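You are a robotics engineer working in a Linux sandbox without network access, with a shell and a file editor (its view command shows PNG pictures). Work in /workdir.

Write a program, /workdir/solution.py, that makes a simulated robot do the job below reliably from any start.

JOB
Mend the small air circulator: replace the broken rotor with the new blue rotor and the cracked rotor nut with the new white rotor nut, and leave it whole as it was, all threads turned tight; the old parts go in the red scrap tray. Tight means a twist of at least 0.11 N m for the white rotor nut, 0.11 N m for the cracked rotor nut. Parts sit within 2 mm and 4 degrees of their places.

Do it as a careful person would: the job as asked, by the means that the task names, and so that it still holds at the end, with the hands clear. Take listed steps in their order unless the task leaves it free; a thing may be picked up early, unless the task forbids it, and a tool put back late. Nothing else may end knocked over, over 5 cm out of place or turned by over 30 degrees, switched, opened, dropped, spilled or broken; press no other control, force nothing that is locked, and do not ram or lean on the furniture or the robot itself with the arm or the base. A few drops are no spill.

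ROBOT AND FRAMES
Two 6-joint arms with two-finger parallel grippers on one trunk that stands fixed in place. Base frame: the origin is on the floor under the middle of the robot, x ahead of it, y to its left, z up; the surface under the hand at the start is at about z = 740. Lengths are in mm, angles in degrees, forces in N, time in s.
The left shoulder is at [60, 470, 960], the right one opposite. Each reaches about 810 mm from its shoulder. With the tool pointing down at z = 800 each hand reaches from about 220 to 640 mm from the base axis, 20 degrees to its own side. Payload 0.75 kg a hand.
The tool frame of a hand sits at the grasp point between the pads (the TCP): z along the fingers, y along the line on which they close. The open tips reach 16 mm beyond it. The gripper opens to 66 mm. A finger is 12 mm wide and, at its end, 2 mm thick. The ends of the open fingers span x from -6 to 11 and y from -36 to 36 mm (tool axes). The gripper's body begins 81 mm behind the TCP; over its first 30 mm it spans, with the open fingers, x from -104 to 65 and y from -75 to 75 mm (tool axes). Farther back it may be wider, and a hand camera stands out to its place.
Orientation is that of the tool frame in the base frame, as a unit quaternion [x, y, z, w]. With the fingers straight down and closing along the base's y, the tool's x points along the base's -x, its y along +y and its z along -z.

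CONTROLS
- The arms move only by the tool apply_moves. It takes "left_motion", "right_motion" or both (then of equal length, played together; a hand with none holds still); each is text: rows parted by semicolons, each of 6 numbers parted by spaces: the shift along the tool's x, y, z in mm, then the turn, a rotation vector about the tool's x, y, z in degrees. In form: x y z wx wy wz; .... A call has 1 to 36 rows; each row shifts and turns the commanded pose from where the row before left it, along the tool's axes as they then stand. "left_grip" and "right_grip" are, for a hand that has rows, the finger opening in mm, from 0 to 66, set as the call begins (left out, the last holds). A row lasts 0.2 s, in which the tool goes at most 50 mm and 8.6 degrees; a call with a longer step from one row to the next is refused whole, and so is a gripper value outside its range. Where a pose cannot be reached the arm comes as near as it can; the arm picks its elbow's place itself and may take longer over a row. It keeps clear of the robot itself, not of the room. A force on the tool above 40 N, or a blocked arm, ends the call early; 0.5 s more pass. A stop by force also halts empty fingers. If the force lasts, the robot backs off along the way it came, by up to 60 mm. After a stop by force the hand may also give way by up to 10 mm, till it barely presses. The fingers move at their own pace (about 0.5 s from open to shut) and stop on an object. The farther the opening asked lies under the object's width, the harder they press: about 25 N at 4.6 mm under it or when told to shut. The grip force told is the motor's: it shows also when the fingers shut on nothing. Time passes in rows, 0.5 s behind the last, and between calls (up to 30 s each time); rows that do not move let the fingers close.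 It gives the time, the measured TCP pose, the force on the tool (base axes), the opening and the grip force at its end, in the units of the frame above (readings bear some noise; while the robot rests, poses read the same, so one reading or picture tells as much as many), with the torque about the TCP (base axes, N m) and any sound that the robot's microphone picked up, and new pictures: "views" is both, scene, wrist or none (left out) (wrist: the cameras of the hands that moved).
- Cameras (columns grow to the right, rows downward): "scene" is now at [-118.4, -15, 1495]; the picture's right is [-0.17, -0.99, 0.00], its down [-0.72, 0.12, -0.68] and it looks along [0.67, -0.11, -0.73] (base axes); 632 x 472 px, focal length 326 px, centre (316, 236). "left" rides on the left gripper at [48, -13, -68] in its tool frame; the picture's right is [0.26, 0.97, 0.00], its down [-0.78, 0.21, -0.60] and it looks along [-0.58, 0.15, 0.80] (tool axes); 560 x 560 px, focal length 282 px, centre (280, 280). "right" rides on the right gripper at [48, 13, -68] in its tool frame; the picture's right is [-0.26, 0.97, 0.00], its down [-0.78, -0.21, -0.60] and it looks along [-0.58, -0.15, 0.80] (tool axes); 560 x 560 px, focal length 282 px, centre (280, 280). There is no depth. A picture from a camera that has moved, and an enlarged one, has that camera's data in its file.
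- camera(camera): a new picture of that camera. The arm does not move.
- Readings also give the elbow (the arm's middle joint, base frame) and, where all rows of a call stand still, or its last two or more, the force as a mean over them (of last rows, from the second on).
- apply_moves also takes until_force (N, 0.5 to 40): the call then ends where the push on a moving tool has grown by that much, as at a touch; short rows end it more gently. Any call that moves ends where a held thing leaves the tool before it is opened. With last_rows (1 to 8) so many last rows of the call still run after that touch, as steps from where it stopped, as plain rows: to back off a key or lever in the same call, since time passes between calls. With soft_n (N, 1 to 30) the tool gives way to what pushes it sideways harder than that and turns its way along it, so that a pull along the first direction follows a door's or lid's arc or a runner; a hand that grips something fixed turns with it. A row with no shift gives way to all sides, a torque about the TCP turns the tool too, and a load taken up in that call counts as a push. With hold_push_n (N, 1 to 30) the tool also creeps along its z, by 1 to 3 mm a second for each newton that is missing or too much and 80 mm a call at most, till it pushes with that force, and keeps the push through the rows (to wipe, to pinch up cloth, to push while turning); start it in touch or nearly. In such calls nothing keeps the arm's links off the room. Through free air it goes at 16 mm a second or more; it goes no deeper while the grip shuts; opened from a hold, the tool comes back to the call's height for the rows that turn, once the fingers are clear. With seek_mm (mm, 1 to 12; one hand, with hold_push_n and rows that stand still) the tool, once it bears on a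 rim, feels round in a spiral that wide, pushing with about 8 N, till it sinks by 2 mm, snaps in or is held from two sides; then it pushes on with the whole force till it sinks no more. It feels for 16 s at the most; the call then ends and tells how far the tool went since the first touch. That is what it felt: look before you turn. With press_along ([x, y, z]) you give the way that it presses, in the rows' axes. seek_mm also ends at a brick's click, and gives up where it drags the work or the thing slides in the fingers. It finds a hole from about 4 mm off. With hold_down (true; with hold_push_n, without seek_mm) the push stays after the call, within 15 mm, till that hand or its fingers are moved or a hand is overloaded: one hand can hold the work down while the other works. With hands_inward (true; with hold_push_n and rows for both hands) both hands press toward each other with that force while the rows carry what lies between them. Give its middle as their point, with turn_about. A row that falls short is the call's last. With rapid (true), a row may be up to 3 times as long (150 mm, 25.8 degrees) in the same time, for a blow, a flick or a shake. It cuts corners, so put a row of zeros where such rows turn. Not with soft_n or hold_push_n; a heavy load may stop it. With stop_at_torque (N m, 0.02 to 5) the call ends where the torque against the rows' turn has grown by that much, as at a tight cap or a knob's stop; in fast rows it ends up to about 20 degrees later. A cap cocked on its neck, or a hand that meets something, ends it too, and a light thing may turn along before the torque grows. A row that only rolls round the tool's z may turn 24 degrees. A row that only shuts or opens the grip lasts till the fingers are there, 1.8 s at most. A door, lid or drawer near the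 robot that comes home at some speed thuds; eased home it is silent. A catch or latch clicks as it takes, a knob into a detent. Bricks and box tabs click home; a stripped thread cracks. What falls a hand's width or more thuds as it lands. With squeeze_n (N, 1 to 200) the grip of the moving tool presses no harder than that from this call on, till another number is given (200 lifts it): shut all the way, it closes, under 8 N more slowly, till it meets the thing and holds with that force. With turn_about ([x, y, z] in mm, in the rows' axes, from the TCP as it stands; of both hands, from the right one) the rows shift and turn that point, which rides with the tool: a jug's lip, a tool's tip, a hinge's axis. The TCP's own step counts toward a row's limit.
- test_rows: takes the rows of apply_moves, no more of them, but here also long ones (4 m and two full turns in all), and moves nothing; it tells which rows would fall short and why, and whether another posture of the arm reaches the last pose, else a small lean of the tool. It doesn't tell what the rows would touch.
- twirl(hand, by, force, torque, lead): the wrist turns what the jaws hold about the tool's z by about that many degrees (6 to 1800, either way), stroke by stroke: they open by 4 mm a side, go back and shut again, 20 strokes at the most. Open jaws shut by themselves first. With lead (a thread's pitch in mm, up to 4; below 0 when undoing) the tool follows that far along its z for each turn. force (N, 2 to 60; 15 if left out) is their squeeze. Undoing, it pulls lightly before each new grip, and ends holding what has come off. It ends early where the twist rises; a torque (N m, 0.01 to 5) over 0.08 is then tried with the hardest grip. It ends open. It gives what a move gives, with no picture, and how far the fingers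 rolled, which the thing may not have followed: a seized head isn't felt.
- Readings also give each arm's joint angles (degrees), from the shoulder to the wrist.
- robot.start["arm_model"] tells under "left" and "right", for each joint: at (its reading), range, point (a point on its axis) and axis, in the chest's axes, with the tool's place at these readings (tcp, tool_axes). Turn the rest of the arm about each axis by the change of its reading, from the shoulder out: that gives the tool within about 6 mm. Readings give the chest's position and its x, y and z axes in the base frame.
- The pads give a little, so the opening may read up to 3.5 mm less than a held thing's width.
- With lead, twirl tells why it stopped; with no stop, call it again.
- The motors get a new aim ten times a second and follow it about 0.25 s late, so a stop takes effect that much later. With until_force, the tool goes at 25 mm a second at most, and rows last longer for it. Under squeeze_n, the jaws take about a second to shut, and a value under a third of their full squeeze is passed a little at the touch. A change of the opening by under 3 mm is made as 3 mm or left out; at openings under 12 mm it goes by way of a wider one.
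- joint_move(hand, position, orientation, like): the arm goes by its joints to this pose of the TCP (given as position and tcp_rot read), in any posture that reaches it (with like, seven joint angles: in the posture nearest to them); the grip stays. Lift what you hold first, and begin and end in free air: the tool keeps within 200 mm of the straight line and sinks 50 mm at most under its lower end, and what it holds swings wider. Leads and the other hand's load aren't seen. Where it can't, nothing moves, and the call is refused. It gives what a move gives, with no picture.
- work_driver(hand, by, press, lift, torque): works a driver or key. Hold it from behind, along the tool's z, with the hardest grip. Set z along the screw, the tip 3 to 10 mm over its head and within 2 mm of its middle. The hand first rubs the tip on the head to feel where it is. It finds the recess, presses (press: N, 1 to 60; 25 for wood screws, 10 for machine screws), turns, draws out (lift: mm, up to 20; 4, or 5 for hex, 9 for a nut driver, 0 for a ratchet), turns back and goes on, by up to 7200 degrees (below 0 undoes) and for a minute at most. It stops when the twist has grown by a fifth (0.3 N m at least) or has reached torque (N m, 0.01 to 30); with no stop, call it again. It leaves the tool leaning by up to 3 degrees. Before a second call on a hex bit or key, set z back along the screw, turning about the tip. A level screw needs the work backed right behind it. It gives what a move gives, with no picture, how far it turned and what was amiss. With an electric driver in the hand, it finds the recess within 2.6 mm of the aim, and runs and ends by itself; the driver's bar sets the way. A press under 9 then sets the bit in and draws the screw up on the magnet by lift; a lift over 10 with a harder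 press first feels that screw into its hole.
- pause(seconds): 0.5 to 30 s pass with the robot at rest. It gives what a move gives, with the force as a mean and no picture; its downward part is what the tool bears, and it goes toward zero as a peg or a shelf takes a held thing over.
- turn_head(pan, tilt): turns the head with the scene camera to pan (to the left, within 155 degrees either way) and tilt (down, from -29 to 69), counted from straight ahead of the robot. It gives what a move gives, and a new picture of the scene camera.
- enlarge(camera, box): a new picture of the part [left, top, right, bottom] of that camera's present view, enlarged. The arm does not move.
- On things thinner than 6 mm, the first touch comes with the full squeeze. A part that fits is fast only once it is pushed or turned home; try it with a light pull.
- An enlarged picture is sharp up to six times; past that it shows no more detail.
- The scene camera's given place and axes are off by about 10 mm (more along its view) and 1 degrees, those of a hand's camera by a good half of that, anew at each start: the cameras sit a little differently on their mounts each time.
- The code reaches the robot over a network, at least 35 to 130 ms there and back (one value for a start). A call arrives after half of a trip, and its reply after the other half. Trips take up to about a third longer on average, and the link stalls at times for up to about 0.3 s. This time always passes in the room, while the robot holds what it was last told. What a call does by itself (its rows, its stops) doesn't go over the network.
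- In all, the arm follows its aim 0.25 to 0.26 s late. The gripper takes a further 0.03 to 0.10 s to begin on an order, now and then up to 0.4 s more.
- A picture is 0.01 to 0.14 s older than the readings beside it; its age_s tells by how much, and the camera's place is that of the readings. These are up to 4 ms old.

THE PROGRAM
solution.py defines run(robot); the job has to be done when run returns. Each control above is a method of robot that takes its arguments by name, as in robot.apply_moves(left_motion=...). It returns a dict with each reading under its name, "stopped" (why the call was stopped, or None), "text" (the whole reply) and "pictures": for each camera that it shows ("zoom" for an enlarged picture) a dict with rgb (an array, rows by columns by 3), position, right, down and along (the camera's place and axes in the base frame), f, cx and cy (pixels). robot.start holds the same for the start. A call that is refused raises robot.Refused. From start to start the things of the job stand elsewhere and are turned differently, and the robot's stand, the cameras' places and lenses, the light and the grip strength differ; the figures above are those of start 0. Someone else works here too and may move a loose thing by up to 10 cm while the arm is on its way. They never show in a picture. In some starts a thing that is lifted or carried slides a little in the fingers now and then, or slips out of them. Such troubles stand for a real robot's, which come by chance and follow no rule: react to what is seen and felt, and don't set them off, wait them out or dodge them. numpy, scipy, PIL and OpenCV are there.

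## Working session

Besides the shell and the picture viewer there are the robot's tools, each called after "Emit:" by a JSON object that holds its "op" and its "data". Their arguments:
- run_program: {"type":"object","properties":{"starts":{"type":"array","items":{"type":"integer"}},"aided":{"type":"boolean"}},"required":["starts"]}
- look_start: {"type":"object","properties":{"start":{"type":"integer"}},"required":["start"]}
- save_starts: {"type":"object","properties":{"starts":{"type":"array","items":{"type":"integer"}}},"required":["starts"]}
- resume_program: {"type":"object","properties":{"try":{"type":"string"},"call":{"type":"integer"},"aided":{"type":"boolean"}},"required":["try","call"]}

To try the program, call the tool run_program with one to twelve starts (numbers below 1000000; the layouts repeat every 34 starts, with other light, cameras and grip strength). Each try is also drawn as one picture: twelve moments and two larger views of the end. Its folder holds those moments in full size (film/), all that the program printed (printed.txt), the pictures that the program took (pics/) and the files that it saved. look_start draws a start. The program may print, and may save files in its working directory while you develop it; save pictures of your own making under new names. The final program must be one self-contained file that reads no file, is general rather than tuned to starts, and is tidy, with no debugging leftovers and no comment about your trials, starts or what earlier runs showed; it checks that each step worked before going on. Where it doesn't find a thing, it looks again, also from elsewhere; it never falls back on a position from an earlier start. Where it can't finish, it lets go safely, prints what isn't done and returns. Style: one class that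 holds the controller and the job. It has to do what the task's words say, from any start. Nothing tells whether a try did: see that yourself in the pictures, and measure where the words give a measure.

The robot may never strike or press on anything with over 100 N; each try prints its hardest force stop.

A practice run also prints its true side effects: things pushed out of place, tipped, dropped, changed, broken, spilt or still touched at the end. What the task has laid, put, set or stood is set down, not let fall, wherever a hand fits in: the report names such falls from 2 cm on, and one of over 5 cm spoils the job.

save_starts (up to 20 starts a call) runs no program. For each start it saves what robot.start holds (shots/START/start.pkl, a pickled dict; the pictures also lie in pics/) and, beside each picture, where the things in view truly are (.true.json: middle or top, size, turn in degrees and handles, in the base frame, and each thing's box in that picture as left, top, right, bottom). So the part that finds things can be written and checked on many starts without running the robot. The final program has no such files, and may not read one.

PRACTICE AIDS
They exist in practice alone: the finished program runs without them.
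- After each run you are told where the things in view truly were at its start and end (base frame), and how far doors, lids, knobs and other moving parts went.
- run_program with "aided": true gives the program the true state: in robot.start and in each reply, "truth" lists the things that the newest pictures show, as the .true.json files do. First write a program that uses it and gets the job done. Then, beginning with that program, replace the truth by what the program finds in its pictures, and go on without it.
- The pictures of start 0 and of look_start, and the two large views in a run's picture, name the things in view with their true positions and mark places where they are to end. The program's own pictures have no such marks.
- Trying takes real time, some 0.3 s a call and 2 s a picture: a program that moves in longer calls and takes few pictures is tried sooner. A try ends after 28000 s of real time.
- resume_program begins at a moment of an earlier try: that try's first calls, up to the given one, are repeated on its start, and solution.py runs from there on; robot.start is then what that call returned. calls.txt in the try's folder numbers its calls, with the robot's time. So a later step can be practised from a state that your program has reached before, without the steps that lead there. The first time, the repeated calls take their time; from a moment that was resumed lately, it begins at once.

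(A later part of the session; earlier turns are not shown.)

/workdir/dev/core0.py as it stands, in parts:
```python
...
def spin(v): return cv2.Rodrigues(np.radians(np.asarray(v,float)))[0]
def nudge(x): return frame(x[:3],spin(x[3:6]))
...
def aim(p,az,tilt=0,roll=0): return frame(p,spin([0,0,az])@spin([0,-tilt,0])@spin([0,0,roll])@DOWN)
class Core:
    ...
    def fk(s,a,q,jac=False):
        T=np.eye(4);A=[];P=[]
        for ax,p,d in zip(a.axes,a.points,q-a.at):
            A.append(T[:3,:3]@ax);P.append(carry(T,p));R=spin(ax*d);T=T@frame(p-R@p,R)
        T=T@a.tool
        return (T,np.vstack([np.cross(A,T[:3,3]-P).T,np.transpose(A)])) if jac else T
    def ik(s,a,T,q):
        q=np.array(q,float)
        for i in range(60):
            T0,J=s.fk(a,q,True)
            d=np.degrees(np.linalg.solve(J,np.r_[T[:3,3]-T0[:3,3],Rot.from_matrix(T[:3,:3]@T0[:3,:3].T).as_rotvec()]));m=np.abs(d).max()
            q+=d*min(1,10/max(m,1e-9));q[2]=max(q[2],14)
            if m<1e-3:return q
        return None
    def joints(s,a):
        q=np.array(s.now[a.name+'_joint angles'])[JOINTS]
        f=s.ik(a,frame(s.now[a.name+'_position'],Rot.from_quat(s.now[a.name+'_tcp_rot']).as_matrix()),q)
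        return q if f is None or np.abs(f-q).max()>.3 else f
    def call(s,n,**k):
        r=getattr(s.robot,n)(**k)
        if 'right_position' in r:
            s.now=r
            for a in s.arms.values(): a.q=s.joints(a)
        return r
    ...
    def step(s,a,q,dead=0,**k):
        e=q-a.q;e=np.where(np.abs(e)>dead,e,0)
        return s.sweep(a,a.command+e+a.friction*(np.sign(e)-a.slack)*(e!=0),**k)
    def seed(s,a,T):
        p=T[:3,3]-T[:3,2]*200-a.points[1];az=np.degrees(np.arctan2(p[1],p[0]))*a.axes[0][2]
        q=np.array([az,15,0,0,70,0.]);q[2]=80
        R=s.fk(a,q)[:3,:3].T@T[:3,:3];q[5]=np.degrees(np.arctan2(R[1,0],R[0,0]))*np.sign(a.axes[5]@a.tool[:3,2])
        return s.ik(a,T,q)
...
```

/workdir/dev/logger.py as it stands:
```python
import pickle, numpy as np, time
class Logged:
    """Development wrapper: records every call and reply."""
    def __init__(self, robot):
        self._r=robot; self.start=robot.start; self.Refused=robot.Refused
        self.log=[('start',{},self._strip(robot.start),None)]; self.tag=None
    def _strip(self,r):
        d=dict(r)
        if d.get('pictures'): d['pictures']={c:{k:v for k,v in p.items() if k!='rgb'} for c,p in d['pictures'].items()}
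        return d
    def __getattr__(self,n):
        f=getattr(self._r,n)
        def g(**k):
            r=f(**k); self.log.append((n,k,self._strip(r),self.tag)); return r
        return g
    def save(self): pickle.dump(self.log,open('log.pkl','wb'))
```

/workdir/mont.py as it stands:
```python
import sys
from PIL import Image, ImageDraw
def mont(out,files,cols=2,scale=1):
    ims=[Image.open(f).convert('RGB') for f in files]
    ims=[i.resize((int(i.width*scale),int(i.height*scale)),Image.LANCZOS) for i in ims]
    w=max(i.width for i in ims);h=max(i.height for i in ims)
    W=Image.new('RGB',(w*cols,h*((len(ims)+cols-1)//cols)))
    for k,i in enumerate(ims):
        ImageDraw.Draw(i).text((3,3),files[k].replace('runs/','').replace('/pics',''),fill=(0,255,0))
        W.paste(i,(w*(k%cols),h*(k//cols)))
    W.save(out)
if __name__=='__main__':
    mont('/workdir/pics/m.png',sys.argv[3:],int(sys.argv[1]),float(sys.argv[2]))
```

```bash
cd /workdir && cat shots/0/pics/*scene.true.json | python3 -c "
import json,sys
d=json.load(sys.stdin)
for x in (d if isinstance(d,list) else d.items()): print(x)
"; ls shots/0 shots/0/pics; cat dev/fing.py
```

```text
('time_s', 0.0)
('things', [{'name': 'blue rotor', 'centre': [520.0, -61.0, 763.0], 'size': [118.0, 121.0, 28.0], 'yaw': -90.0, 'tilt': 0, 'foot_top_z': [749.0, 777.0], 'box': [277, 238, 316, 267]}, {'name': 'front guard', 'centre': [470.0, -235.0, 864.0], 'size': [202.0, 164.0, 42.0], 'yaw': -90.0, 'tilt': 0, 'foot_top_z': [843.0, 885.0], 'box': [323, 213, 396, 258]}, {'name': 'white rotor nut', 'centre': [326.0, -233.0, 758.0], 'size': [26.0, 26.0, 18.0], 'yaw': 18.0, 'tilt': 0, 'foot_top_z': [749.0, 767.0], 'box': [364, 292, 375, 303]}, {'name': 'guard pin', 'centre': [470.0, -143.0, 854.0], 'size': [17.0, 17.0, 25.0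], 'yaw': -90.0, 'tilt': 0, 'foot_top_z': [842.0, 867.0], 'box': [324, 233, 330, 240]}, {'name': 'guard pin', 'centre': [470.0, -327.0, 854.0], 'size': [17.0, 17.0, 25.0], 'yaw': -90.0, 'tilt': 0, 'foot_top_z': [842.0, 867.0], 'box': [390, 225, 396, 232]}, {'name': 'broken rotor', 'centre': [463.0, -238.0, 835.0], 'size': [118.0, 106.0, 28.0], 'yaw': -90.0, 'tilt': 0, 'foot_top_z': [821.0, 849.0], 'box': [338, 231, 381, 254]}, {'name': 'cracked rotor nut', 'centre': [470.0, -235.0, 858.0], 'size': [26.0, 26.0, 18.0], 'yaw': -90.0, 'tilt': 0, 'foot_top_z': [849.0, 867.0]}, {'name': 'red scrap tray', 'top': [450.0, 119.0, 753.0], 'size': [156.0, 252.0], 'yaw': -90.0}, {'name': 'small fan body', 'centre': [470.0, -235.0, 804.0], 'size': [204.0, 198.0, 110.0], 'yaw': -90.0, 'tilt': 0, 'foot_top_z': [749.0, 859.0], 'box': [323, 212, 397, 275]}, {'name': 'red scrap tray', 'centre': [450.0, 119.0, 760.0], 'size': [164.0, 260.0, 22.0], 'yaw': -90.0, 'tilt': 0, 'foot_top_z': [749.0, 771.0], 'box': [202, 238, 268, 323]}, {'name': 'fan parts board', 'centre': [450.0, -170.0, 750.0], 'size': [750.0, 330.0, 21.0], 'yaw': -90.0, 'tilt': 0, 'foot_top_z': [740.0, 761.0], 'box': [201, 214, 485, 339]}])
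shots/0:
pics
start.pkl

shots/0/pics:
000_left.json
000_left.png
000_left.true.json
000_right.json
000_right.png
000_right.true.json
000_scene.json
000_scene.png
000_scene.true.json
from vis0 import *
from scipy.optimize import least_squares
def finger_lines(img):
    """corner points and edge points of both fingers from the dark mask (dev only)"""
    g=cv2.GaussianBlur(img.astype(np.float32),(0,0),0.8).max(2)
    board=np.median(g[20:150,150:400]); out={}
    m=(g<0.55*board).astype(np.uint8); m=cv2.morphologyEx(m,cv2.MORPH_OPEN,np.ones((5,5),np.uint8))
    n,lab=cv2.connectedComponents(m)
    return m,lab,g
pics=[]
for i in range(34):
    d=pickle.load(open(f'shots/{i}/start.pkl','rb'))
    for h in ('right','left'): pics.append((f's{i}{h}',h,66.,d['pictures'][h]))
for s in (0,1,3,5):
    for p in load_run(f'runs/005_start{s}'):
        if p['cam']=='right' and 29<=p['call']<=32: pics.append((f's{s}right','right',p['read']['right_finger_gap'],p))
# initial finger model (finger on +y side, y measured from the pad face): tip corners A (x+), B (x-), outer corner, direction points
def lines(g):
    A=np.array([g[0],g[1],g[2]]);Bc=np.array([g[3],g[4],g[5]]);C=np.array([g[6],g[7],g[8]])
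    return [(C,np.array([g[9],g[10],-10.])),(A,Bc),(Bc,np.array([g[11],g[12],-30.]))]
g0=np.array([6,0,16, -6,0,16, 6,2,16, 11,12, -15,0.])
def model(g,gap):
    P=[];Tn=[]
    for s in (1,-1):
        for k,(a,b) in enumerate(lines(g)):
            t=np.linspace(*[(0.1,0.95),(0.2,0.8),(0.08,1)][k],[20,8,30][k])[:,None]
            P.append((a+(b-a)*t+[0,gap/2,0])*[1,s,1]);Tn.append(np.tile((b-a)*[1,s,1]*s*[-1,1,1][k],(len(t),1)))
    return np.vstack(P),np.vstack(Tn)
def pr(pic,h,x,P): return proj(pic,carry(inv(nudge(np.r_[x[:3],0,0,0])@nominal(h)@nudge(np.r_[0,0,0,x[3:]])),P))
def edges(gray,pic,h,x,g,gap,r):
    P,Tn=model(g,gap);u=pr(pic,h,x,P);t=pr(pic,h,x,P+Tn*.01)-u;t/=np.linalg.norm(t,axis=1)[:,None];n=np.c_[-t[:,1],t[:,0]]
    s=np.arange(-r-2,r+2.01,.5);prof=sample(gray,u[:,None]+n[:,None]*s[None,:,None])
    lg=np.log(prof+8);d=lg[:,6:]-lg[:,:-6];k=np.clip(d.argmax(1),3,d.shape[1]-4)+3
    dd=np.gradient(prof,axis=1);idx=k[:,None]+np.arange(-4,5);w=np.maximum(np.take_along_axis(dd,idx,1),0)**2+1e-6
    e=(w*s[idx]).sum(1)/w.sum(1)
    ok=(d.max(1)>.35)&(u>3).all(1)&(u<557).all(1)
    return u+n*e[:,None],n,ok
if __name__=='__main__':
    X={};G={}
    g=g0.copy()
    for j,(key,h,gap,p) in enumerate(pics): G[j]=cv2.GaussianBlur(rgb(p).astype(np.float32).mean(2),(0,0),.6);X[key]=np.zeros(6)
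    keys=list(X)
    for it,r in enumerate([45,30,20,12,8,5,3,3]):
        E=[edges(G[j],p,h,X[key],g,gap,r) for j,(key,h,gap,p) in enumerate(pics)]
        def res(v):
            gg=v[:13];o=[]
            for (key,h,gap,p),(e,n,ok) in zip(pics,E):
                k=keys.index(key);o.append((((pr(p,h,v[13+6*k:19+6*k],model(gg,gap)[0])-e)*n).sum(1)*ok))
            return o
        v=np.r_[g,np.concatenate([X[k] for k in keys])]
        sig=np.r_[[3,.01,.01,3,.01,3,3,1,.01,10,10,10,.01] if it>0 else [.01]*9+[10,10,10,.01],np.tile([5,5,5,.6,.6,.6],len(keys))];v0=np.r_[g0,np.zeros(6*len(keys))]
        for gn in range(4):
            r0=np.concatenate(res(v));J=np.zeros((len(r0),len(v)));own=np.repeat([keys.index(p[0]) for p in pics],116)
            for k in range(13): w=v.copy();w[k]+=1e-3;J[:,k]=(np.concatenate(res(w))-r0)/1e-3
            for k in range(6): w=v.copy();w[13+k::6]+=1e-3;J[np.arange(len(r0)),13+6*own+k]=(np.concatenate(res(w))-r0)/1e-3
            sc=max(r/8,.4);W=1/(1+(r0/sc)**2)/sc**2/3
            v-=np.linalg.solve(J.T@(J*W[:,None])+np.diag(sig**-2),J.T@(W*r0)+(v-v0)/sig**2)
        g=v[:13];X={k:v[13+6*i:19+6*i] for i,k in enumerate(keys)}
        R=res(v);print(r,g,np.median(np.abs(r0)),np.sort([np.percentile(np.abs(a),80) for a in R])[-6:])
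    A=np.array(list(X.values()));print(A.mean(0),A.std(0),np.abs(A).max(0));print({k:X[k] for k in ['s0right','s1right','s3right','s5right']})
    pickle.dump((g,X),open('dev/fing.pkl','wb'))
    print(np.median(np.array(R),0))
```

```bash
cd /workdir && python3 mont.py 3 1 runs/005_start0/pics/00{3,5,7}_right.png runs/005_start0/pics/0{14,19,38}_right.png
```

```text
(no output)
```

View /workdir/pics/m.png

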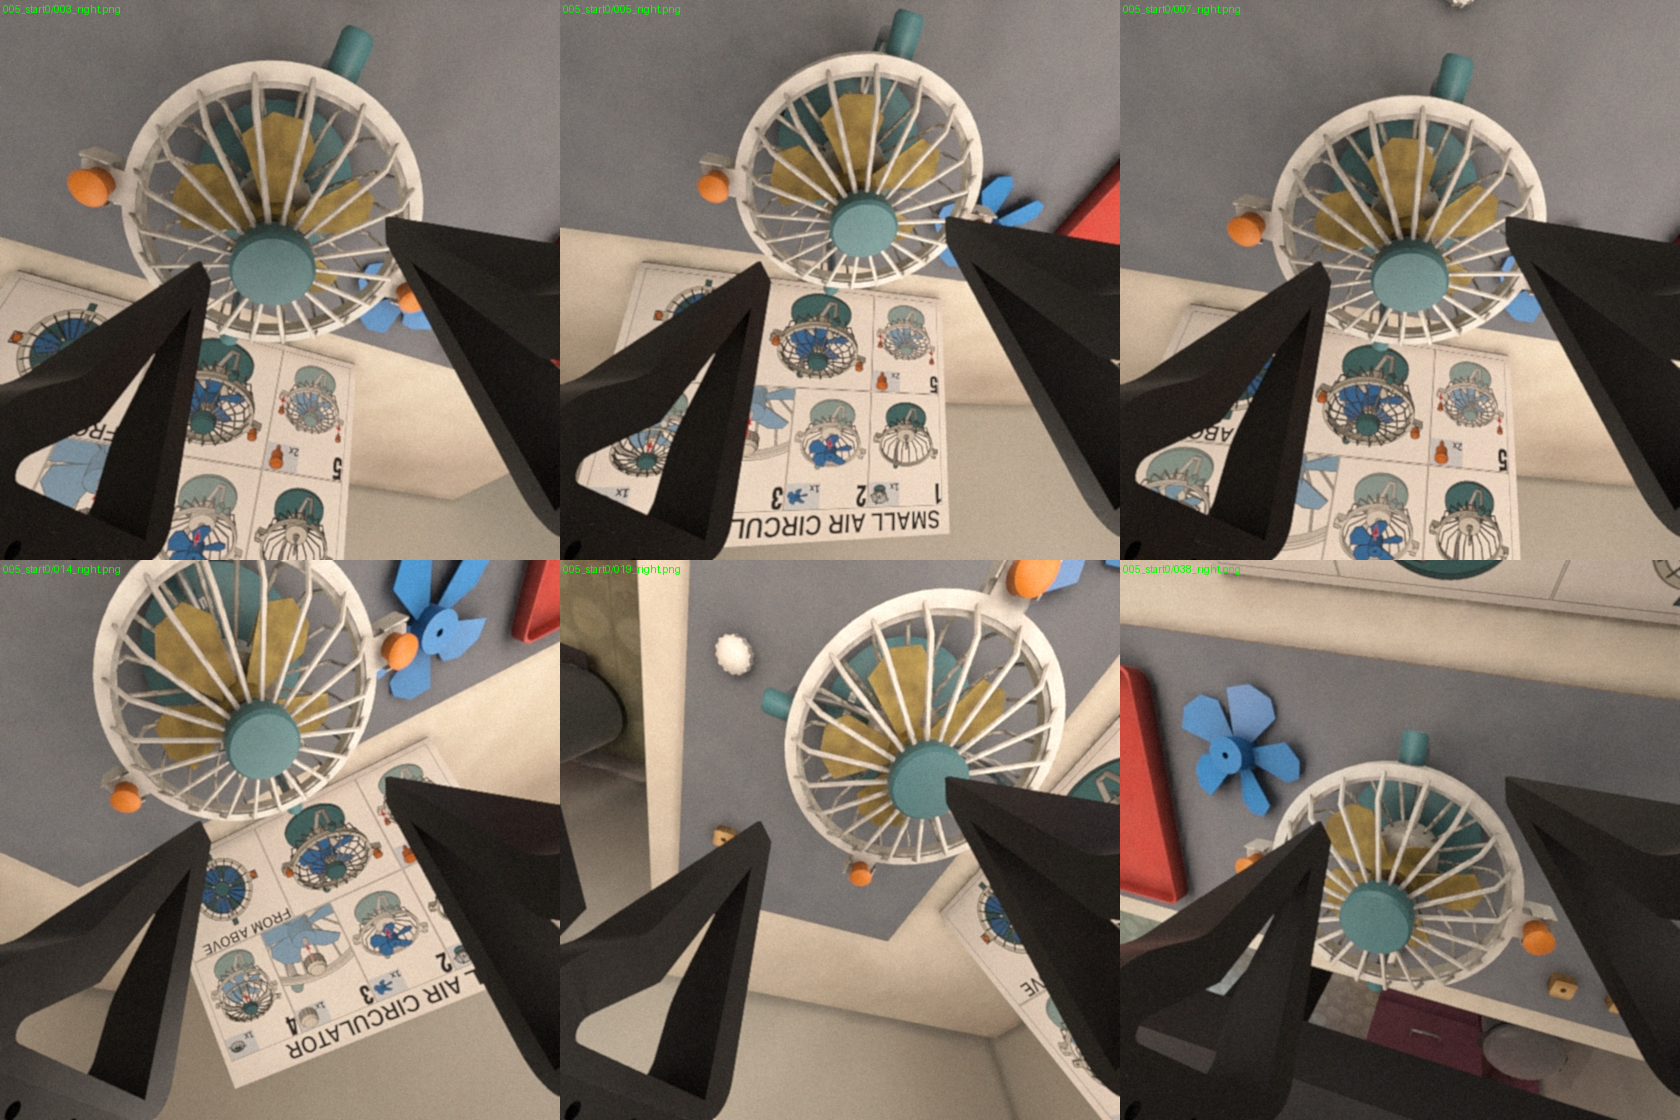

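```bash
cd /workdir && python3 mont.py 3 1 runs/003_start0/pics/00{5,6,7,8,9}_zoom.png runs/003_start0/pics/011_zoom.png
```

```text
(no output)
```

View /workdir/pics/m.png

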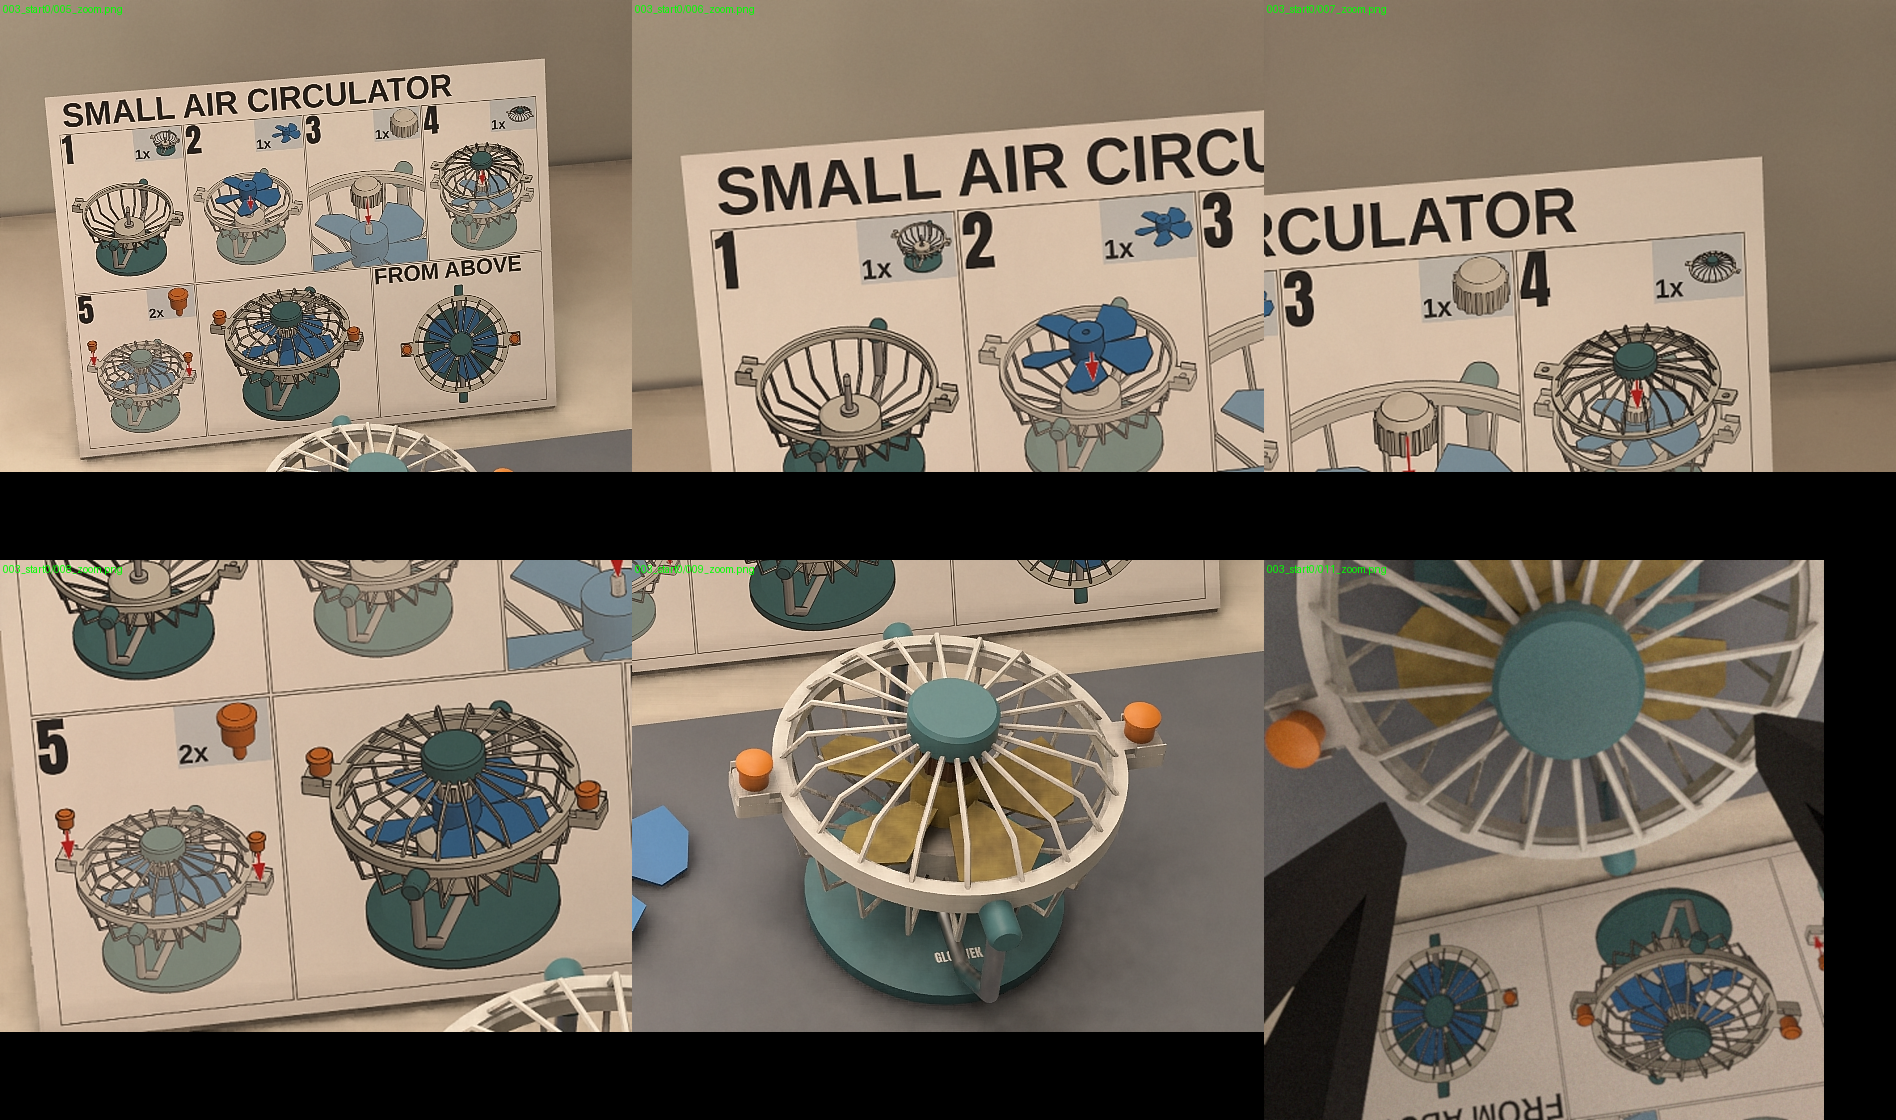

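```bash
cd /workdir && cat runs/007_start0/out.txt | cut -c1-170 | head -40; cat dev/e3.py
```

```text
kick2 4 [0.12 0.16 0.13 0.13 0.56 0.57 0.59 0.58 0.62 1.01 0.97 0.95] others [0.06 0.16 0.22 0.17] 0.85
kick2 4 [-0.12 -0.13 -0.12 -0.13 -0.12 -0.64 -0.89 -0.94 -0.84 -0.8  -0.93 -0.89] others [0.08 0.07 0.14 0.37] 0.83
kick2 3 [0.   0.03 0.41 0.52 0.46 0.64 0.71 0.72 1.04 1.   1.   0.97] others [0.05 0.05 0.08 0.49] 0.83
kick2 3 [-0.48 -0.48 -0.43 -0.52 -0.62 -0.78 -0.67 -0.81 -0.81 -1.08 -1.08 -1.  ] others [0.08 0.07 0.05 0.39] 0.82
kick2 2 [0.21 0.23 0.13 0.17 0.42 0.65 0.64 0.64 0.77 0.78 0.9  0.9 ] others [0.06 0.08 0.1  0.3 ] 0.85
kick2 2 [-0.08 -0.11 -0.3  -0.47 -0.58 -0.67 -0.5  -0.61 -0.83 -0.85 -1.   -1.07] others [0.1  0.13 0.39 0.27] 0.83
kick2 1 [0.25 0.38 0.75 0.68 0.7  0.7  0.81 0.74 0.97 0.93 1.02 1.32] others [0.07 0.28 0.45 0.81] 0.84
kick2 1 [-0.11 -0.32 -0.28 -0.4  -0.48 -0.46 -0.5  -0.67 -0.64 -0.73 -0.78 -1.15] others [0.07 0.18 0.15 0.55] 0.83
kick6 4 [0.11 0.08 0.42 0.57 0.47 0.47 1.02 0.8  1.14 0.95 1.17 0.79] others [0.03 0.24 0.18 0.35] 0.86
kick6 4 [-0.64 -0.79 -0.75 -0.74 -0.85 -1.03 -1.27 -1.08 -1.38 -1.46 -1.22 -1.28] others [0.11 0.07 0.18 0.42] 0.83
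kick6 3 [0.4  0.43 0.48 0.57 0.54 0.51 0.69 0.66 0.73 0.83 0.8  1.11] others [0.04 0.11 0.5  0.74] 0.84
kick6 3 [-0.25 -0.28 -0.36 -0.54 -0.48 -0.61 -0.77 -0.57 -0.77 -0.91 -1.03 -1.05] others [0.04 0.08 0.14 0.38] 0.84
kick6 2 [0.03 0.02 0.04 0.21 0.22 0.31 0.63 0.67 0.88 0.83 0.92 0.83] others [0.07 0.03 0.32 0.32] 0.85
kick6 2 [-0.05  0.12  0.08 -0.05 -0.12 -0.13 -0.14 -0.45 -0.45 -0.4  -0.55 -0.71] others [0.04 0.07 0.24 0.6 ] 0.89
kick6 1 [0.32 0.38 0.33 0.45 0.45 0.53 0.72 0.76 1.01 1.08 1.01 0.99] others [0.04 0.14 0.3  0.44] 0.82
kick6 1 [-0.22 -0.44 -0.36 -0.35 -0.53 -0.56 -0.64 -0.67 -0.72 -0.79 -0.95 -1.09] others [0.08 0.23 0.21 0.36] 0.86
jm 4 [ 0.19 -0.07 -0.01 -0.01  0.55  0.55  0.55  0.55  0.55  0.55  0.55  0.62] others [0.04 0.44 0.16 0.13] 0.83
jm 4 [-0.01 -0.15 -0.15 -0.15 -0.15 -0.15 -0.63 -0.62 -0.62 -0.62 -0.62 -0.62] others [0.02 0.1  0.17 0.19] 0.82
jm 3 [0.   0.   0.   0.   0.46 0.46 0.91 0.91 0.91 0.91 0.91 0.91] others [0.03 0.11 0.24 0.36] 0.83
jm 3 [ 0.    0.    0.   -0.48 -0.37 -0.37 -0.37 -0.37 -0.53 -0.59 -0.59 -0.59] others [0.04 0.09 0.17 0.32] 0.82
jm 2 [0.21 0.21 0.19 0.38 0.45 0.7  0.63 0.66 0.98 0.98 1.02 1.02] others [0.03 0.07 0.08 0.17] 0.83
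jm 2 [-0.03 -0.27 -0.5  -0.53 -0.53 -0.47 -0.49 -0.49 -0.7  -0.73 -0.85 -1.13] others [0.05 0.09 0.17 0.42] 0.82
jm 1 [0.15 0.18 0.39 0.43 0.43 0.52 0.59 0.6  0.87 0.92 0.94 1.01] others [0.03 0.13 0.06 0.15] 0.81
jm 1 [-0.05 -0.06 -0.16 -0.22 -0.44 -0.42 -0.44 -0.5  -0.6  -0.7  -0.77 -0.78] others [0.02 0.1  0.1  0.38] 0.82
plain 4 [0.01 0.06 0.78 0.78 0.78 0.78 0.78 0.78 0.51 1.01 1.01 1.01] others [0.07 0.15 0.06 0.06] 1.42
plain 4 [ 0.    0.   -0.52 -0.52 -0.54 -0.52 -0.67 -0.67 -0.69 -0.69 -1.36 -1.39] others [0.03 0.07 0.13 0.1 ] 1.42
plain 3 [0.   0.46 0.46 0.46 0.78 0.78 0.78 0.78 0.81 0.81 0.81 0.81] others [0.04 0.08 0.11 0.5 ] 1.42
plain 3 [-0.11 -0.11 -0.11 -0.11 -0.24 -0.24 -0.72 -0.72 -0.72 -0.72 -0.72 -0.72] others [0.01 0.08 0.08 0.45] 1.43
plain 2 [-0.01 -0.01  0.37  0.37  0.28  0.28  0.36  0.79  0.75  0.75  0.75  1.13] others [0.06 0.07 0.08 0.22] 1.42
plain 2 [-0.13 -0.51 -0.51 -0.66 -0.66 -0.66 -0.66 -0.72 -0.73 -1.08 -1.09 -1.09] others [0.08 0.1  0.17 0.3 ] 1.43
plain 1 [-0.01  0.16  0.16  0.44  0.42  0.42  0.49  0.49  0.86  0.86  0.87  0.83] others [0.07 0.19 0.08 0.33] 1.43
plain 1 [-0.38 -0.38 -0.52 -0.54 -0.54 -0.52 -0.52 -0.91 -0.99 -0.99 -1.02 -0.97] others [0.07 0.15 0.19 0.5 ] 1.42
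def main(r):
    s=Core(r);a=s.right;rng=np.random.default_rng(0)
    s.step(s.left,s.seed(s.left,aim([330,330,1000],-25)))
    s.step(a,s.seed(a,aim([450,-235,980],30)))
    for k in range(3):
        s.sweep(a,a.command+3,n=6);l1=a.command-a.q
        s.sweep(a,a.command-3,n=6);l2=a.command-a.q
        print('fr',(l1-l2)/2,(l1+l2)/2)
        s.sweep(a,a.command+3*np.array([1,1,-1,-1,1,-1]),n=6);l1=a.command-a.q
        s.sweep(a,a.command-3*np.array([1,1,-1,-1,1,-1]),n=6);l2=a.command-a.q
        print('fr',np.abs(l1-l2)/2,(l1+l2)/2)
    for j in range(6):
        for sg in (1,-1):
            o=[];q0=a.q.copy()
            for i in range(16):
                s.sweep(a,a.command+np.eye(6)[j]*sg*[.06,.1,.1,.06,.06,.1][j],n=1);o.append((a.q-q0)[j])
            print(j,np.array(o))
    for i in range(8):
        T=aim(np.array([450,-235,960])+rng.uniform(-20,20,3),30,rng.uniform(0,20),rng.uniform(-20,20));q=s.seed(a,T)
        for k in range(5):
            s.step(a,q,dead=np.array([.02,.02,.03,.05,.05,.15]));print(i,k,unnudge(inv(T)@s.fk(a,a.q)),a.q-q)
    for a,p,az in ((s.right,[330,-330,800],0),(s.left,[400,100,830],-30)):
        f=np.array(r.start['truth'][0]['centre'])
        fan=[t['centre'] for t in r.start['truth'] if t['name']=='small fan body'][0]
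        p=[fan[0]-110,fan[1]-120,900] if a is s.right else [fan[0]-110,fan[1]+250,900]
        s.step(a,s.seed(a,aim(p,az,0,-70 if a is s.right else 70)))
        for g in (66,56,46,36,26,16):
            s.play(a,[a.command]*3,grip=g,views='wrist')
            if g in (66,26): r.enlarge(camera=a.name,box=[150,130,430,410])
        s.play(a,[a.command]*3,grip=66)
```

```bash
cd /workdir && cat > dev/e5.py <<'EOF'
def main(r):
    s=Core(r);a=s.right;rng=np.random.default_rng(0)
    s.step(s.left,s.seed(s.left,aim([330,330,1000],-25)))
    s.step(a,s.seed(a,aim([450,-235,980],30)))
    def shift(ds):
        R=s.fk(a,a.command)[:3,:3]
        rows=';'.join('%.4f %.4f %.4f 0 0 0'%tuple(R.T@d) for d in ds)
        T=s.fk(a,a.command);T[:3,3]+=np.sum(ds,0);a.command=s.ik(a,T,a.command)
        s.call('apply_moves',right_motion=rows)
    P=lambda: np.array(s.now['right_position'])
    for i in range(9):
        T=aim(np.array([450,-235,940])+rng.uniform(-1,1,3)*[70,70,10],30,rng.uniform(0,20),rng.uniform(-20,20));p=T[:3,3].copy()
        T[2,3]+=25;s.step(a,s.seed(a,T));T[2,3]-=25;s.step(a,s.seed(a,T))
        az=np.arctan2(p[1]+470,p[0]-60);B=spin([0,0,np.degrees(az)])
        o=[]
        for k in range(10):
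            e=p-P();o.append(B.T@-e)
            if i%3==0: shift([e*.8])
            elif i%3==1: shift([e*.5,e*0,e*0])
            else:
                b=B@[-7,7,12.]
                shift([b/2,b/2,e*.8,-b/2,-b/3,-b/6])
        for k in range(5):
            o.append(B.T@(P()-p));shift([np.array([0,0,-1.5])])
        o=np.array(o);print('ABC'[i%3]);print(o.T.round(1))
EOF
cat dev/logger.py dev/core0.py dev/e5.py > solution.py
```

```text
(no output)
```

Emit:
{"op": "run_program", "data": {"starts": [0]}}

```text
start 0: the program ran to its end; ended at 196 s after 155 calls; force stops 0; side effects: none; picture: runs/008_start0/film.png
truly, at the start (base frame, mm): blue rotor middle [520.0, -61.0, 763.0], turned -90.0 degrees; front guard middle [470.0, -235.0, 864.0], turned -90.0 degrees; white rotor nut middle [326.0, -233.0, 758.0], turned 18.0 degrees; guard pin middle [470.0, -143.0, 854.0], turned -90.0 degrees; guard pin middle [470.0, -327.0, 854.0], turned -90.0 degrees; broken rotor middle [463.0, -238.0, 835.0], turned -90.0 degrees; cracked rotor nut middle [470.0, -235.0, 858.0], turned -90.0 degrees; red scrap tray top [450.0, 119.0, 753.0], turned -90.0 degrees; small fan body middle [470.0, -235.0, 804.0], turned -90.0 degrees; red scrap tray middle [450.0, 119.0, 760.0], turned -90.0 degrees; fan parts board middle [450.0, -170.0, 750.0], turned -90.0 degrees
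truly, at the end (base frame, mm): blue rotor middle [520.0, -61.0, 763.0], turned -90.0 degrees; front guard middle [470.0, -235.0, 864.0], turned -90.0 degrees; white rotor nut middle [326.0, -233.0, 758.0], turned 18.0 degrees; guard pin middle [470.0, -143.0, 854.0], turned -90.0 degrees; guard pin middle [470.0, -327.0, 854.0], turned -90.0 degrees; broken rotor middle [463.0, -238.0, 835.0], turned -90.0 degrees; cracked rotor nut middle [470.0, -235.0, 858.0], turned -90.0 degrees; red scrap tray top [450.0, 119.0, 753.0], turned -90.0 degrees; small fan body middle [470.0, -235.0, 804.0], turned -90.0 degrees; fan parts board middle [450.0, -170.0, 750.0], turned -90.0 degrees; small air circulator leaflet middle [754.0, -249.0, 873.0], turned -91.0 degrees; red scrap tray middle [450.0, 119.0, 760.0], turned -90.0 degrees
```

```bash
cd /workdir && cat runs/008_start0/out.txt
```

```text
A
[[ 0.9  0.6 -0.1 -0.6 -2.3 -1.6 -0.2 -0.2  0.3  1.1  1.3  1.8  2.6  2.8  2.8]
 [ 0.7 -0.5 -0.6 -0.8 -1.1 -1.  -0.4 -0.1  0.1  0.2  0.2  0.2  0.2  0.2  0.3]
 [ 1.9 -0.1 -1.6 -3.  -3.1 -0.4  1.6  1.5  1.2  0.1  0.1  0.1  0.2 -0.8 -2.2]]
B
[[-0.7 -0.9 -1.7 -2.6 -1.5 -1.  -0.3 -0.3  0.5  0.6  0.9  1.3  2.4  3.5  3.2]
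 [ 0.3  0.2  0.1  0.2 -0.1 -0.  -0.1 -0.1  0.1  0.1  0.1 -0.  -0.2 -0.1 -0.2]
 [-0.5 -0.9 -4.  -4.1 -1.8 -1.2 -0.4 -0.4  0.7  0.7  0.7  0.8  0.8  0.3 -0.9]]
C
[[ 0.7 -1.3 -2.3 -1.6 -0.1 -0.   0.5  0.4  0.5  1.3  0.2  1.   1.8  2.1  2.6]
 [ 1.1  3.7  0.7  0.4  0.6 -0.1  0.   0.2 -0.6  0.2 -0.  -0.4 -0.2 -0.3 -0.3]
 [ 3.2 -1.1 -4.  -0.6 -0.4  0.9 -0.2  0.4  1.5  1.3 -0.3 -0.9 -1.3 -2.1 -3.7]]
A
[[-0.5 -0.6 -0.3 -0.3 -0.8 -1.9 -1.3 -0.5  0.2  0.2  0.2  0.6  1.4  2.1  3. ]
 [-0.3  0.   0.2 -0.1 -0.   0.4  0.6  0.8  0.9  0.9  1.   0.2  0.4  0.2 -0.3]
 [ 1.5 -0.2 -0.3 -1.5 -1.6 -1.6 -0.4 -0.3 -0.1 -0.1 -0.1  0.1 -1.3 -1.  -1.6]]
B
[[ 0.3  0.3 -0.  -0.6 -1.2 -1.2 -1.6 -2.  -0.9 -0.9 -0.3  0.2  1.   2.   2.7]
 [-0.4 -0.4  0.1  0.3  0.3  0.3 -0.  -0.   0.   0.   0.   0.   0.   0.   0.1]
 [-0.6 -1.1 -1.4 -1.5 -1.6 -1.6 -1.7 -1.5 -0.  -0.  -0.4 -0.3 -1.3 -1.6 -2. ]]
C
[[ 0.4 -1.3 -3.3 -0.9  0.2  0.6  1.1  2.2  0.1 -0.7 -1.7 -0.4  0.3  1.3  1.8]
 [ 0.3  3.2  0.7 -0.8  0.6 -0.7 -0.1  0.1 -0.1 -0.1  0.3 -0.1  0.  -0.2 -0.2]
 [-0.4 -2.7 -4.1 -1.5 -0.   1.1  1.6  1.8  0.9 -1.3 -1.5 -2.  -3.3 -2.9 -3.4]]
A
[[ 2.   0.3  0.3 -0.5 -0.7 -1.8 -2.9  0.   0.5  1.1  1.7  2.5  3.3  2.6  3.3]
 [ 0.9  1.2  1.2  1.   1.   0.7 -0.3 -0.4 -0.4 -0.4 -0.5 -0.4 -0.4 -0.5 -0.3]
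 [ 2.1 -1.1 -1.1 -1.6 -1.7 -1.9 -1.8  1.7  1.8  1.6  1.9  1.4  0.3 -1.2 -2.6]]
B
[[-0.1  0.1  0.1 -0.6 -0.7 -0.8 -1.1 -1.8 -2.1 -0.5 -0.5 -0.5  0.5  1.1  2.2]
 [ 0.9  0.9  1.   1.2  1.2  1.  -0.3 -0.  -0.1 -0.1 -0.1 -0.1 -0.  -0.1 -0.2]
 [ 0.5  0.4  0.2 -0.6 -0.6 -1.  -1.4 -2.2 -2.7 -1.1 -1.1 -1.1 -1.7 -1.6 -2.7]]
C
[[ 0.7 -3.1 -2.3 -0.2  0.   0.7  0.9  1.4  0.5 -0.5 -0.9 -0.4  0.5  1.5  2.1]
 [ 1.   3.5  0.8  0.4  0.  -0.4  0.  -0.   0.4 -0.1  0.5  0.3  0.3  0.4 -0.4]
 [-0.1 -3.1 -3.4 -1.   0.5  0.9  1.4  2.  -0.1 -0.8 -0.3 -2.2 -1.9 -2.5 -4.1]]
```

```bash
cd /workdir && cat > dev/a5.py <<'EOF'
import sys,pickle
exec(open('dev/core0.py').read())
L=pickle.load(open(sys.argv[1]+'/log.pkl','rb'))
class R: start=L[0][2]
s=Core(R);a=s.right
T=s.fk(a,a.command);q0=a.q;c0=a.command
for i,(n,k,r,tag) in enumerate(L[1:],1):
    if 'right_motion' in k:
        for row in k['right_motion'].split(';'): T=T@nudge(np.array(row.split(),float))
        s.now=r;q=s.joints(a);c=s.ik(a,T,q)
        if int(sys.argv[2])<=i<int(sys.argv[3]): print(i,'dc',c-c0,'dq',q-q0,'lag',c-q,'F',np.array(r['right_wrist_force']))
        q0=q;c0=c
EOF
python3 dev/a5.py runs/008_start0 3 40 | sed 's/  */ /g'
```

```text
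3 dc [ -4.7 0.43 4.43 0.25 -4.34 -17.11] dq [ -4.68 0.49 3.65 0.04 -4.28 -16.76] lag [-0.24 -0.84 -0.24 0.16 -0.07 -0.53] F [-2.8 -0.5 0.1]
4 dc [-0.02 1.16 2.69 0.01 -4.3 -0.35] dq [-0.01 1.21 2.24 0.2 -3.93 -0.57] lag [-0.25 -0.89 0.21 -0.03 -0.44 -0.31] F [1.7 0.7 3. ]
5 dc [-0.07 -0.06 0.39 0. -0.33 -0.07] dq [-0.15 0.04 0.33 0. -0.37 -0.15] lag [-0.17 -0.99 0.28 -0.02 -0.4 -0.23] F [0.8 1.5 2. ]
6 dc [ 0.05 -0.09 0.13 -0. -0.03 0.05] dq [-0.02 0.04 0.23 0.01 -0.16 -0.03] lag [-0.1 -1.12 0.17 -0.04 -0.27 -0.16] F [2.5 0.6 1.6]
7 dc [ 0.06 -0.06 -0.16 -0. 0.22 0.06] dq [ 0.03 -0.01 0.3 -0.12 -0.28 0.06] lag [-0.07 -1.17 -0.3 0.08 0.23 -0.16] F [2.6 1.1 0.4]
8 dc [ 0.08 -0.04 -0.42 -0. 0.46 0.08] dq [-0.05 -0.01 0.04 0.04 0.43 -0.06] lag [ 0.07 -1.19 -0.76 0.04 0.26 -0.01] F [-0.4 -0.6 -0.1]
9 dc [ 0.11 0.22 -0.84 -0. 0.62 0.11] dq [ 0.01 -0.02 -0.51 -0. 0.53 0.01] lag [ 0.16 -0.95 -1.09 0.04 0.35 0.09] F [-4.3 -2.8 -1.3]
10 dc [ 0.1 0.22 -0.42 -0. 0.19 0.1 ] dq [ 0.08 0. -0.4 -0.02 0.17 0.08] lag [ 0.18 -0.73 -1.11 0.05 0.37 0.1 ] F [-4.3 -2.6 -0.8]
11 dc [ 0.04 0.09 0.11 -0. -0.2 0.04] dq [ 0.04 -0. 0.03 0. -0.02 0.04] lag [ 0.18 -0.63 -1.03 0.05 0.19 0.1 ] F [-4.9 -2.4 0.3]
12 dc [ 0.01 0.09 0.09 -0. -0.18 0.01] dq [ 0.02 0.12 -0.13 0. 0.01 0.02] lag [ 0.17 -0.66 -0.81 0.05 0.01 0.08] F [-3.7 -2.9 0.3]
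13 dc [-0.01 0. 0.19 0. -0.19 -0.01] dq [ 0.01 0.14 0. -0.01 -0.25 0.01] lag [ 0.15 -0.79 -0.63 0.06 0.07 0.06] F [-2.5 -1.7 0.5]
14 dc [-0.02 -0.17 0.27 0. -0.11 -0.02] dq [ 0. 0.04 -0.07 -0. 0.02 0. ] lag [ 0.13 -1. -0.29 0.06 -0.06 0.04] F [-1.1 -0.8 0.7]
15 dc [-0. 0.08 0.18 0. -0.25 -0. ] dq [ 0.02 -0.06 0.09 -0.02 -0.26 0.03] lag [ 0.11 -0.87 -0.21 0.08 -0.05 0.02] F [ 0.7 -0.4 1.2]
16 dc [-0. 0.08 0.17 0. -0.25 -0. ] dq [ 0.01 -0.09 0.12 -0.03 -0.38 0.02] lag [ 0.1 -0.7 -0.15 0.12 0.07 0. ] F [1. 0.2 1.3]
17 dc [-0. 0.08 0.17 0. -0.25 -0. ] dq [ 0. 0.1 0.04 0. -0.14 -0. ] lag [ 0.1 -0.72 -0.02 0.12 -0.04 -0. ] F [1.4 0.6 2.6]
18 dc [-0. 0.08 0.17 0. -0.25 -0. ] dq [-0.03 -0.01 0.3 0.11 -0.41 -0.06] lag [ 0.13 -0.63 -0.15 0.01 0.12 0.06] F [1.8 0.6 1.8]
19 dc [-0. 0.08 0.17 0. -0.25 -0. ] dq [-0.02 0.16 0.07 0. -0.23 -0.02] lag [ 0.15 -0.71 -0.05 0.01 0.1 0.08] F [ 0.7 -0.3 2.7]
20 dc [ 3.33 1.88 -11.74 0.01 -1.29 -1.9 ] dq [ 3.23 1.89 -10.73 -0.11 -1.19 -1.54] lag [ 0.26 -0.72 -1.06 0.13 0.01 -0.27] F [-5.3 -3.6 -0.9]
21 dc [-0.98 0.92 4.54 0.13 -4.38 -0.36] dq [-0.39 0.81 3.71 0.08 -4.52 -0.42] lag [-0.33 -0.61 -0.24 0.17 0.15 -0.22] F [0.9 0.7 1.3]
22 dc [-0.02 0.07 -0.15 0. 0.09 -0.02] dq [-0. -0.01 0.09 0. -0.08 -0.01] lag [-0.34 -0.53 -0.49 0.17 0.32 -0.23] F [1.1 0.7 1.9]
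23 dc [-0.01 0.07 -0.2 0. 0.13 -0.01] dq [-0.03 0.35 -0.03 0.06 0.26 -0. ] lag [-0.32 -0.81 -0.66 0.12 0.19 -0.24] F [-3.5 -0.9 -0.5]
24 dc [-0.01 0.1 -0.54 0. 0.45 -0.01] dq [-0.01 0.13 -0.24 0.05 0.57 -0.03] lag [-0.31 -0.84 -0.96 0.07 0.07 -0.21] F [-6.1 -3. -0.9]
25 dc [-0.01 0.19 -0.7 0. 0.51 -0.01] dq [-0.03 0.12 -0.64 0.01 0.52 -0.03] lag [-0.29 -0.77 -1.02 0.06 0.06 -0.19] F [-6.8 -3.6 -1. ]
26 dc [ 0.01 0.12 -0.37 -0. 0.25 0.01] dq [ 0.01 0.07 -0.24 -0. 0.16 0.01] lag [-0.29 -0.72 -1.15 0.06 0.14 -0.19] F [-6.3 -3. 0.4]
27 dc [ 0. 0.08 -0.25 -0. 0.17 0. ] dq [-0.01 0.12 -0.35 0. 0.23 -0.01] lag [-0.28 -0.76 -1.06 0.06 0.08 -0.18] F [-6.9 -3.3 -0.6]
28 dc [ 0.01 0.02 -0.07 -0. 0.05 0.01] dq [0. 0. 0. 0. 0. 0.] lag [-0.27 -0.73 -1.13 0.06 0.13 -0.17] F [-6.5 -2.9 -0.8]
29 dc [ 0.01 0.02 -0.07 -0. 0.05 0.01] dq [-0.02 0.04 -0.26 0.11 0.1 -0.05] lag [-0.25 -0.75 -0.94 -0.05 0.08 -0.12] F [-5.3 -3.3 -1.4]
30 dc [-0.01 -0.04 0.14 0. -0.1 -0.01] dq [-0.01 0.02 -0.03 0. 0.01 -0.01] lag [-0.25 -0.81 -0.77 -0.05 -0.02 -0.12] F [-5.7 -2.7 -1.1]
31 dc [-0. -0.05 0.15 0. -0.1 -0.01] dq [-0. 0.05 -0.07 0. 0.03 -0. ] lag [-0.26 -0.91 -0.55 -0.05 -0.15 -0.12] F [-3.5 -1.4 0. ]
32 dc [ 0. 0.06 0.2 0. -0.26 -0. ] dq [ 0.04 -0.07 0.12 -0.15 -0.27 0.09] lag [-0.3 -0.78 -0.47 0.1 -0.14 -0.21] F [-1.2 -0.9 0.9]
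33 dc [ 0. 0.06 0.2 0. -0.26 -0. ] dq [-0.06 -0. 0.04 0.1 -0.39 -0.09] lag [-0.25 -0.72 -0.31 0. -0.01 -0.13] F [-0.7 0.3 1.1]
34 dc [ 0. 0.06 0.2 0. -0.26 -0. ] dq [ 0.01 0.16 -0.14 -0.01 -0.14 -0.03] lag [-0.26 -0.82 0.03 0.01 -0.12 -0.1 ] F [1. 0.9 2.6]
35 dc [ 0. 0.06 0.19 0. -0.25 -0. ] dq [ 0.04 0.01 0.22 -0.15 -0.21 0.24] lag [-0.3 -0.77 0. 0.16 -0.17 -0.34] F [0.6 1.1 1.3]
36 dc [ 0. 0.06 0.19 0. -0.25 -0. ] dq [-0.01 0.01 0.26 0. -0.27 -0.01] lag [-0.29 -0.71 -0.07 0.16 -0.15 -0.33] F [0.8 0.2 2.9]
37 dc [-8.27 -5.72 0.91 -0.25 14.06 -0.07] dq [-8.28 -4.42 1.06 -0.17 13.52 -0.28] lag [-0.28 -2.01 -0.21 0.07 0.39 -0.12] F [6.6 2.5 0.1]
38 dc [ 0.55 1.85 3.23 0.32 -4.58 0.91] dq [ 0.11 0.5 3.01 0.22 -4.09 0.46] lag [ 0.16 -0.66 0.01 0.17 -0.11 0.33] F [ 1.7 -0.4 2.4]
39 dc [-0.11 -0.01 0.51 0. -0.5 -0.12] dq [ 0.32 -0.12 1.03 -0. -0.8 0.54] lag [-0.28 -0.55 -0.52 0.18 0.19 -0.32] F [-0.7 -0.9 1. ]
```

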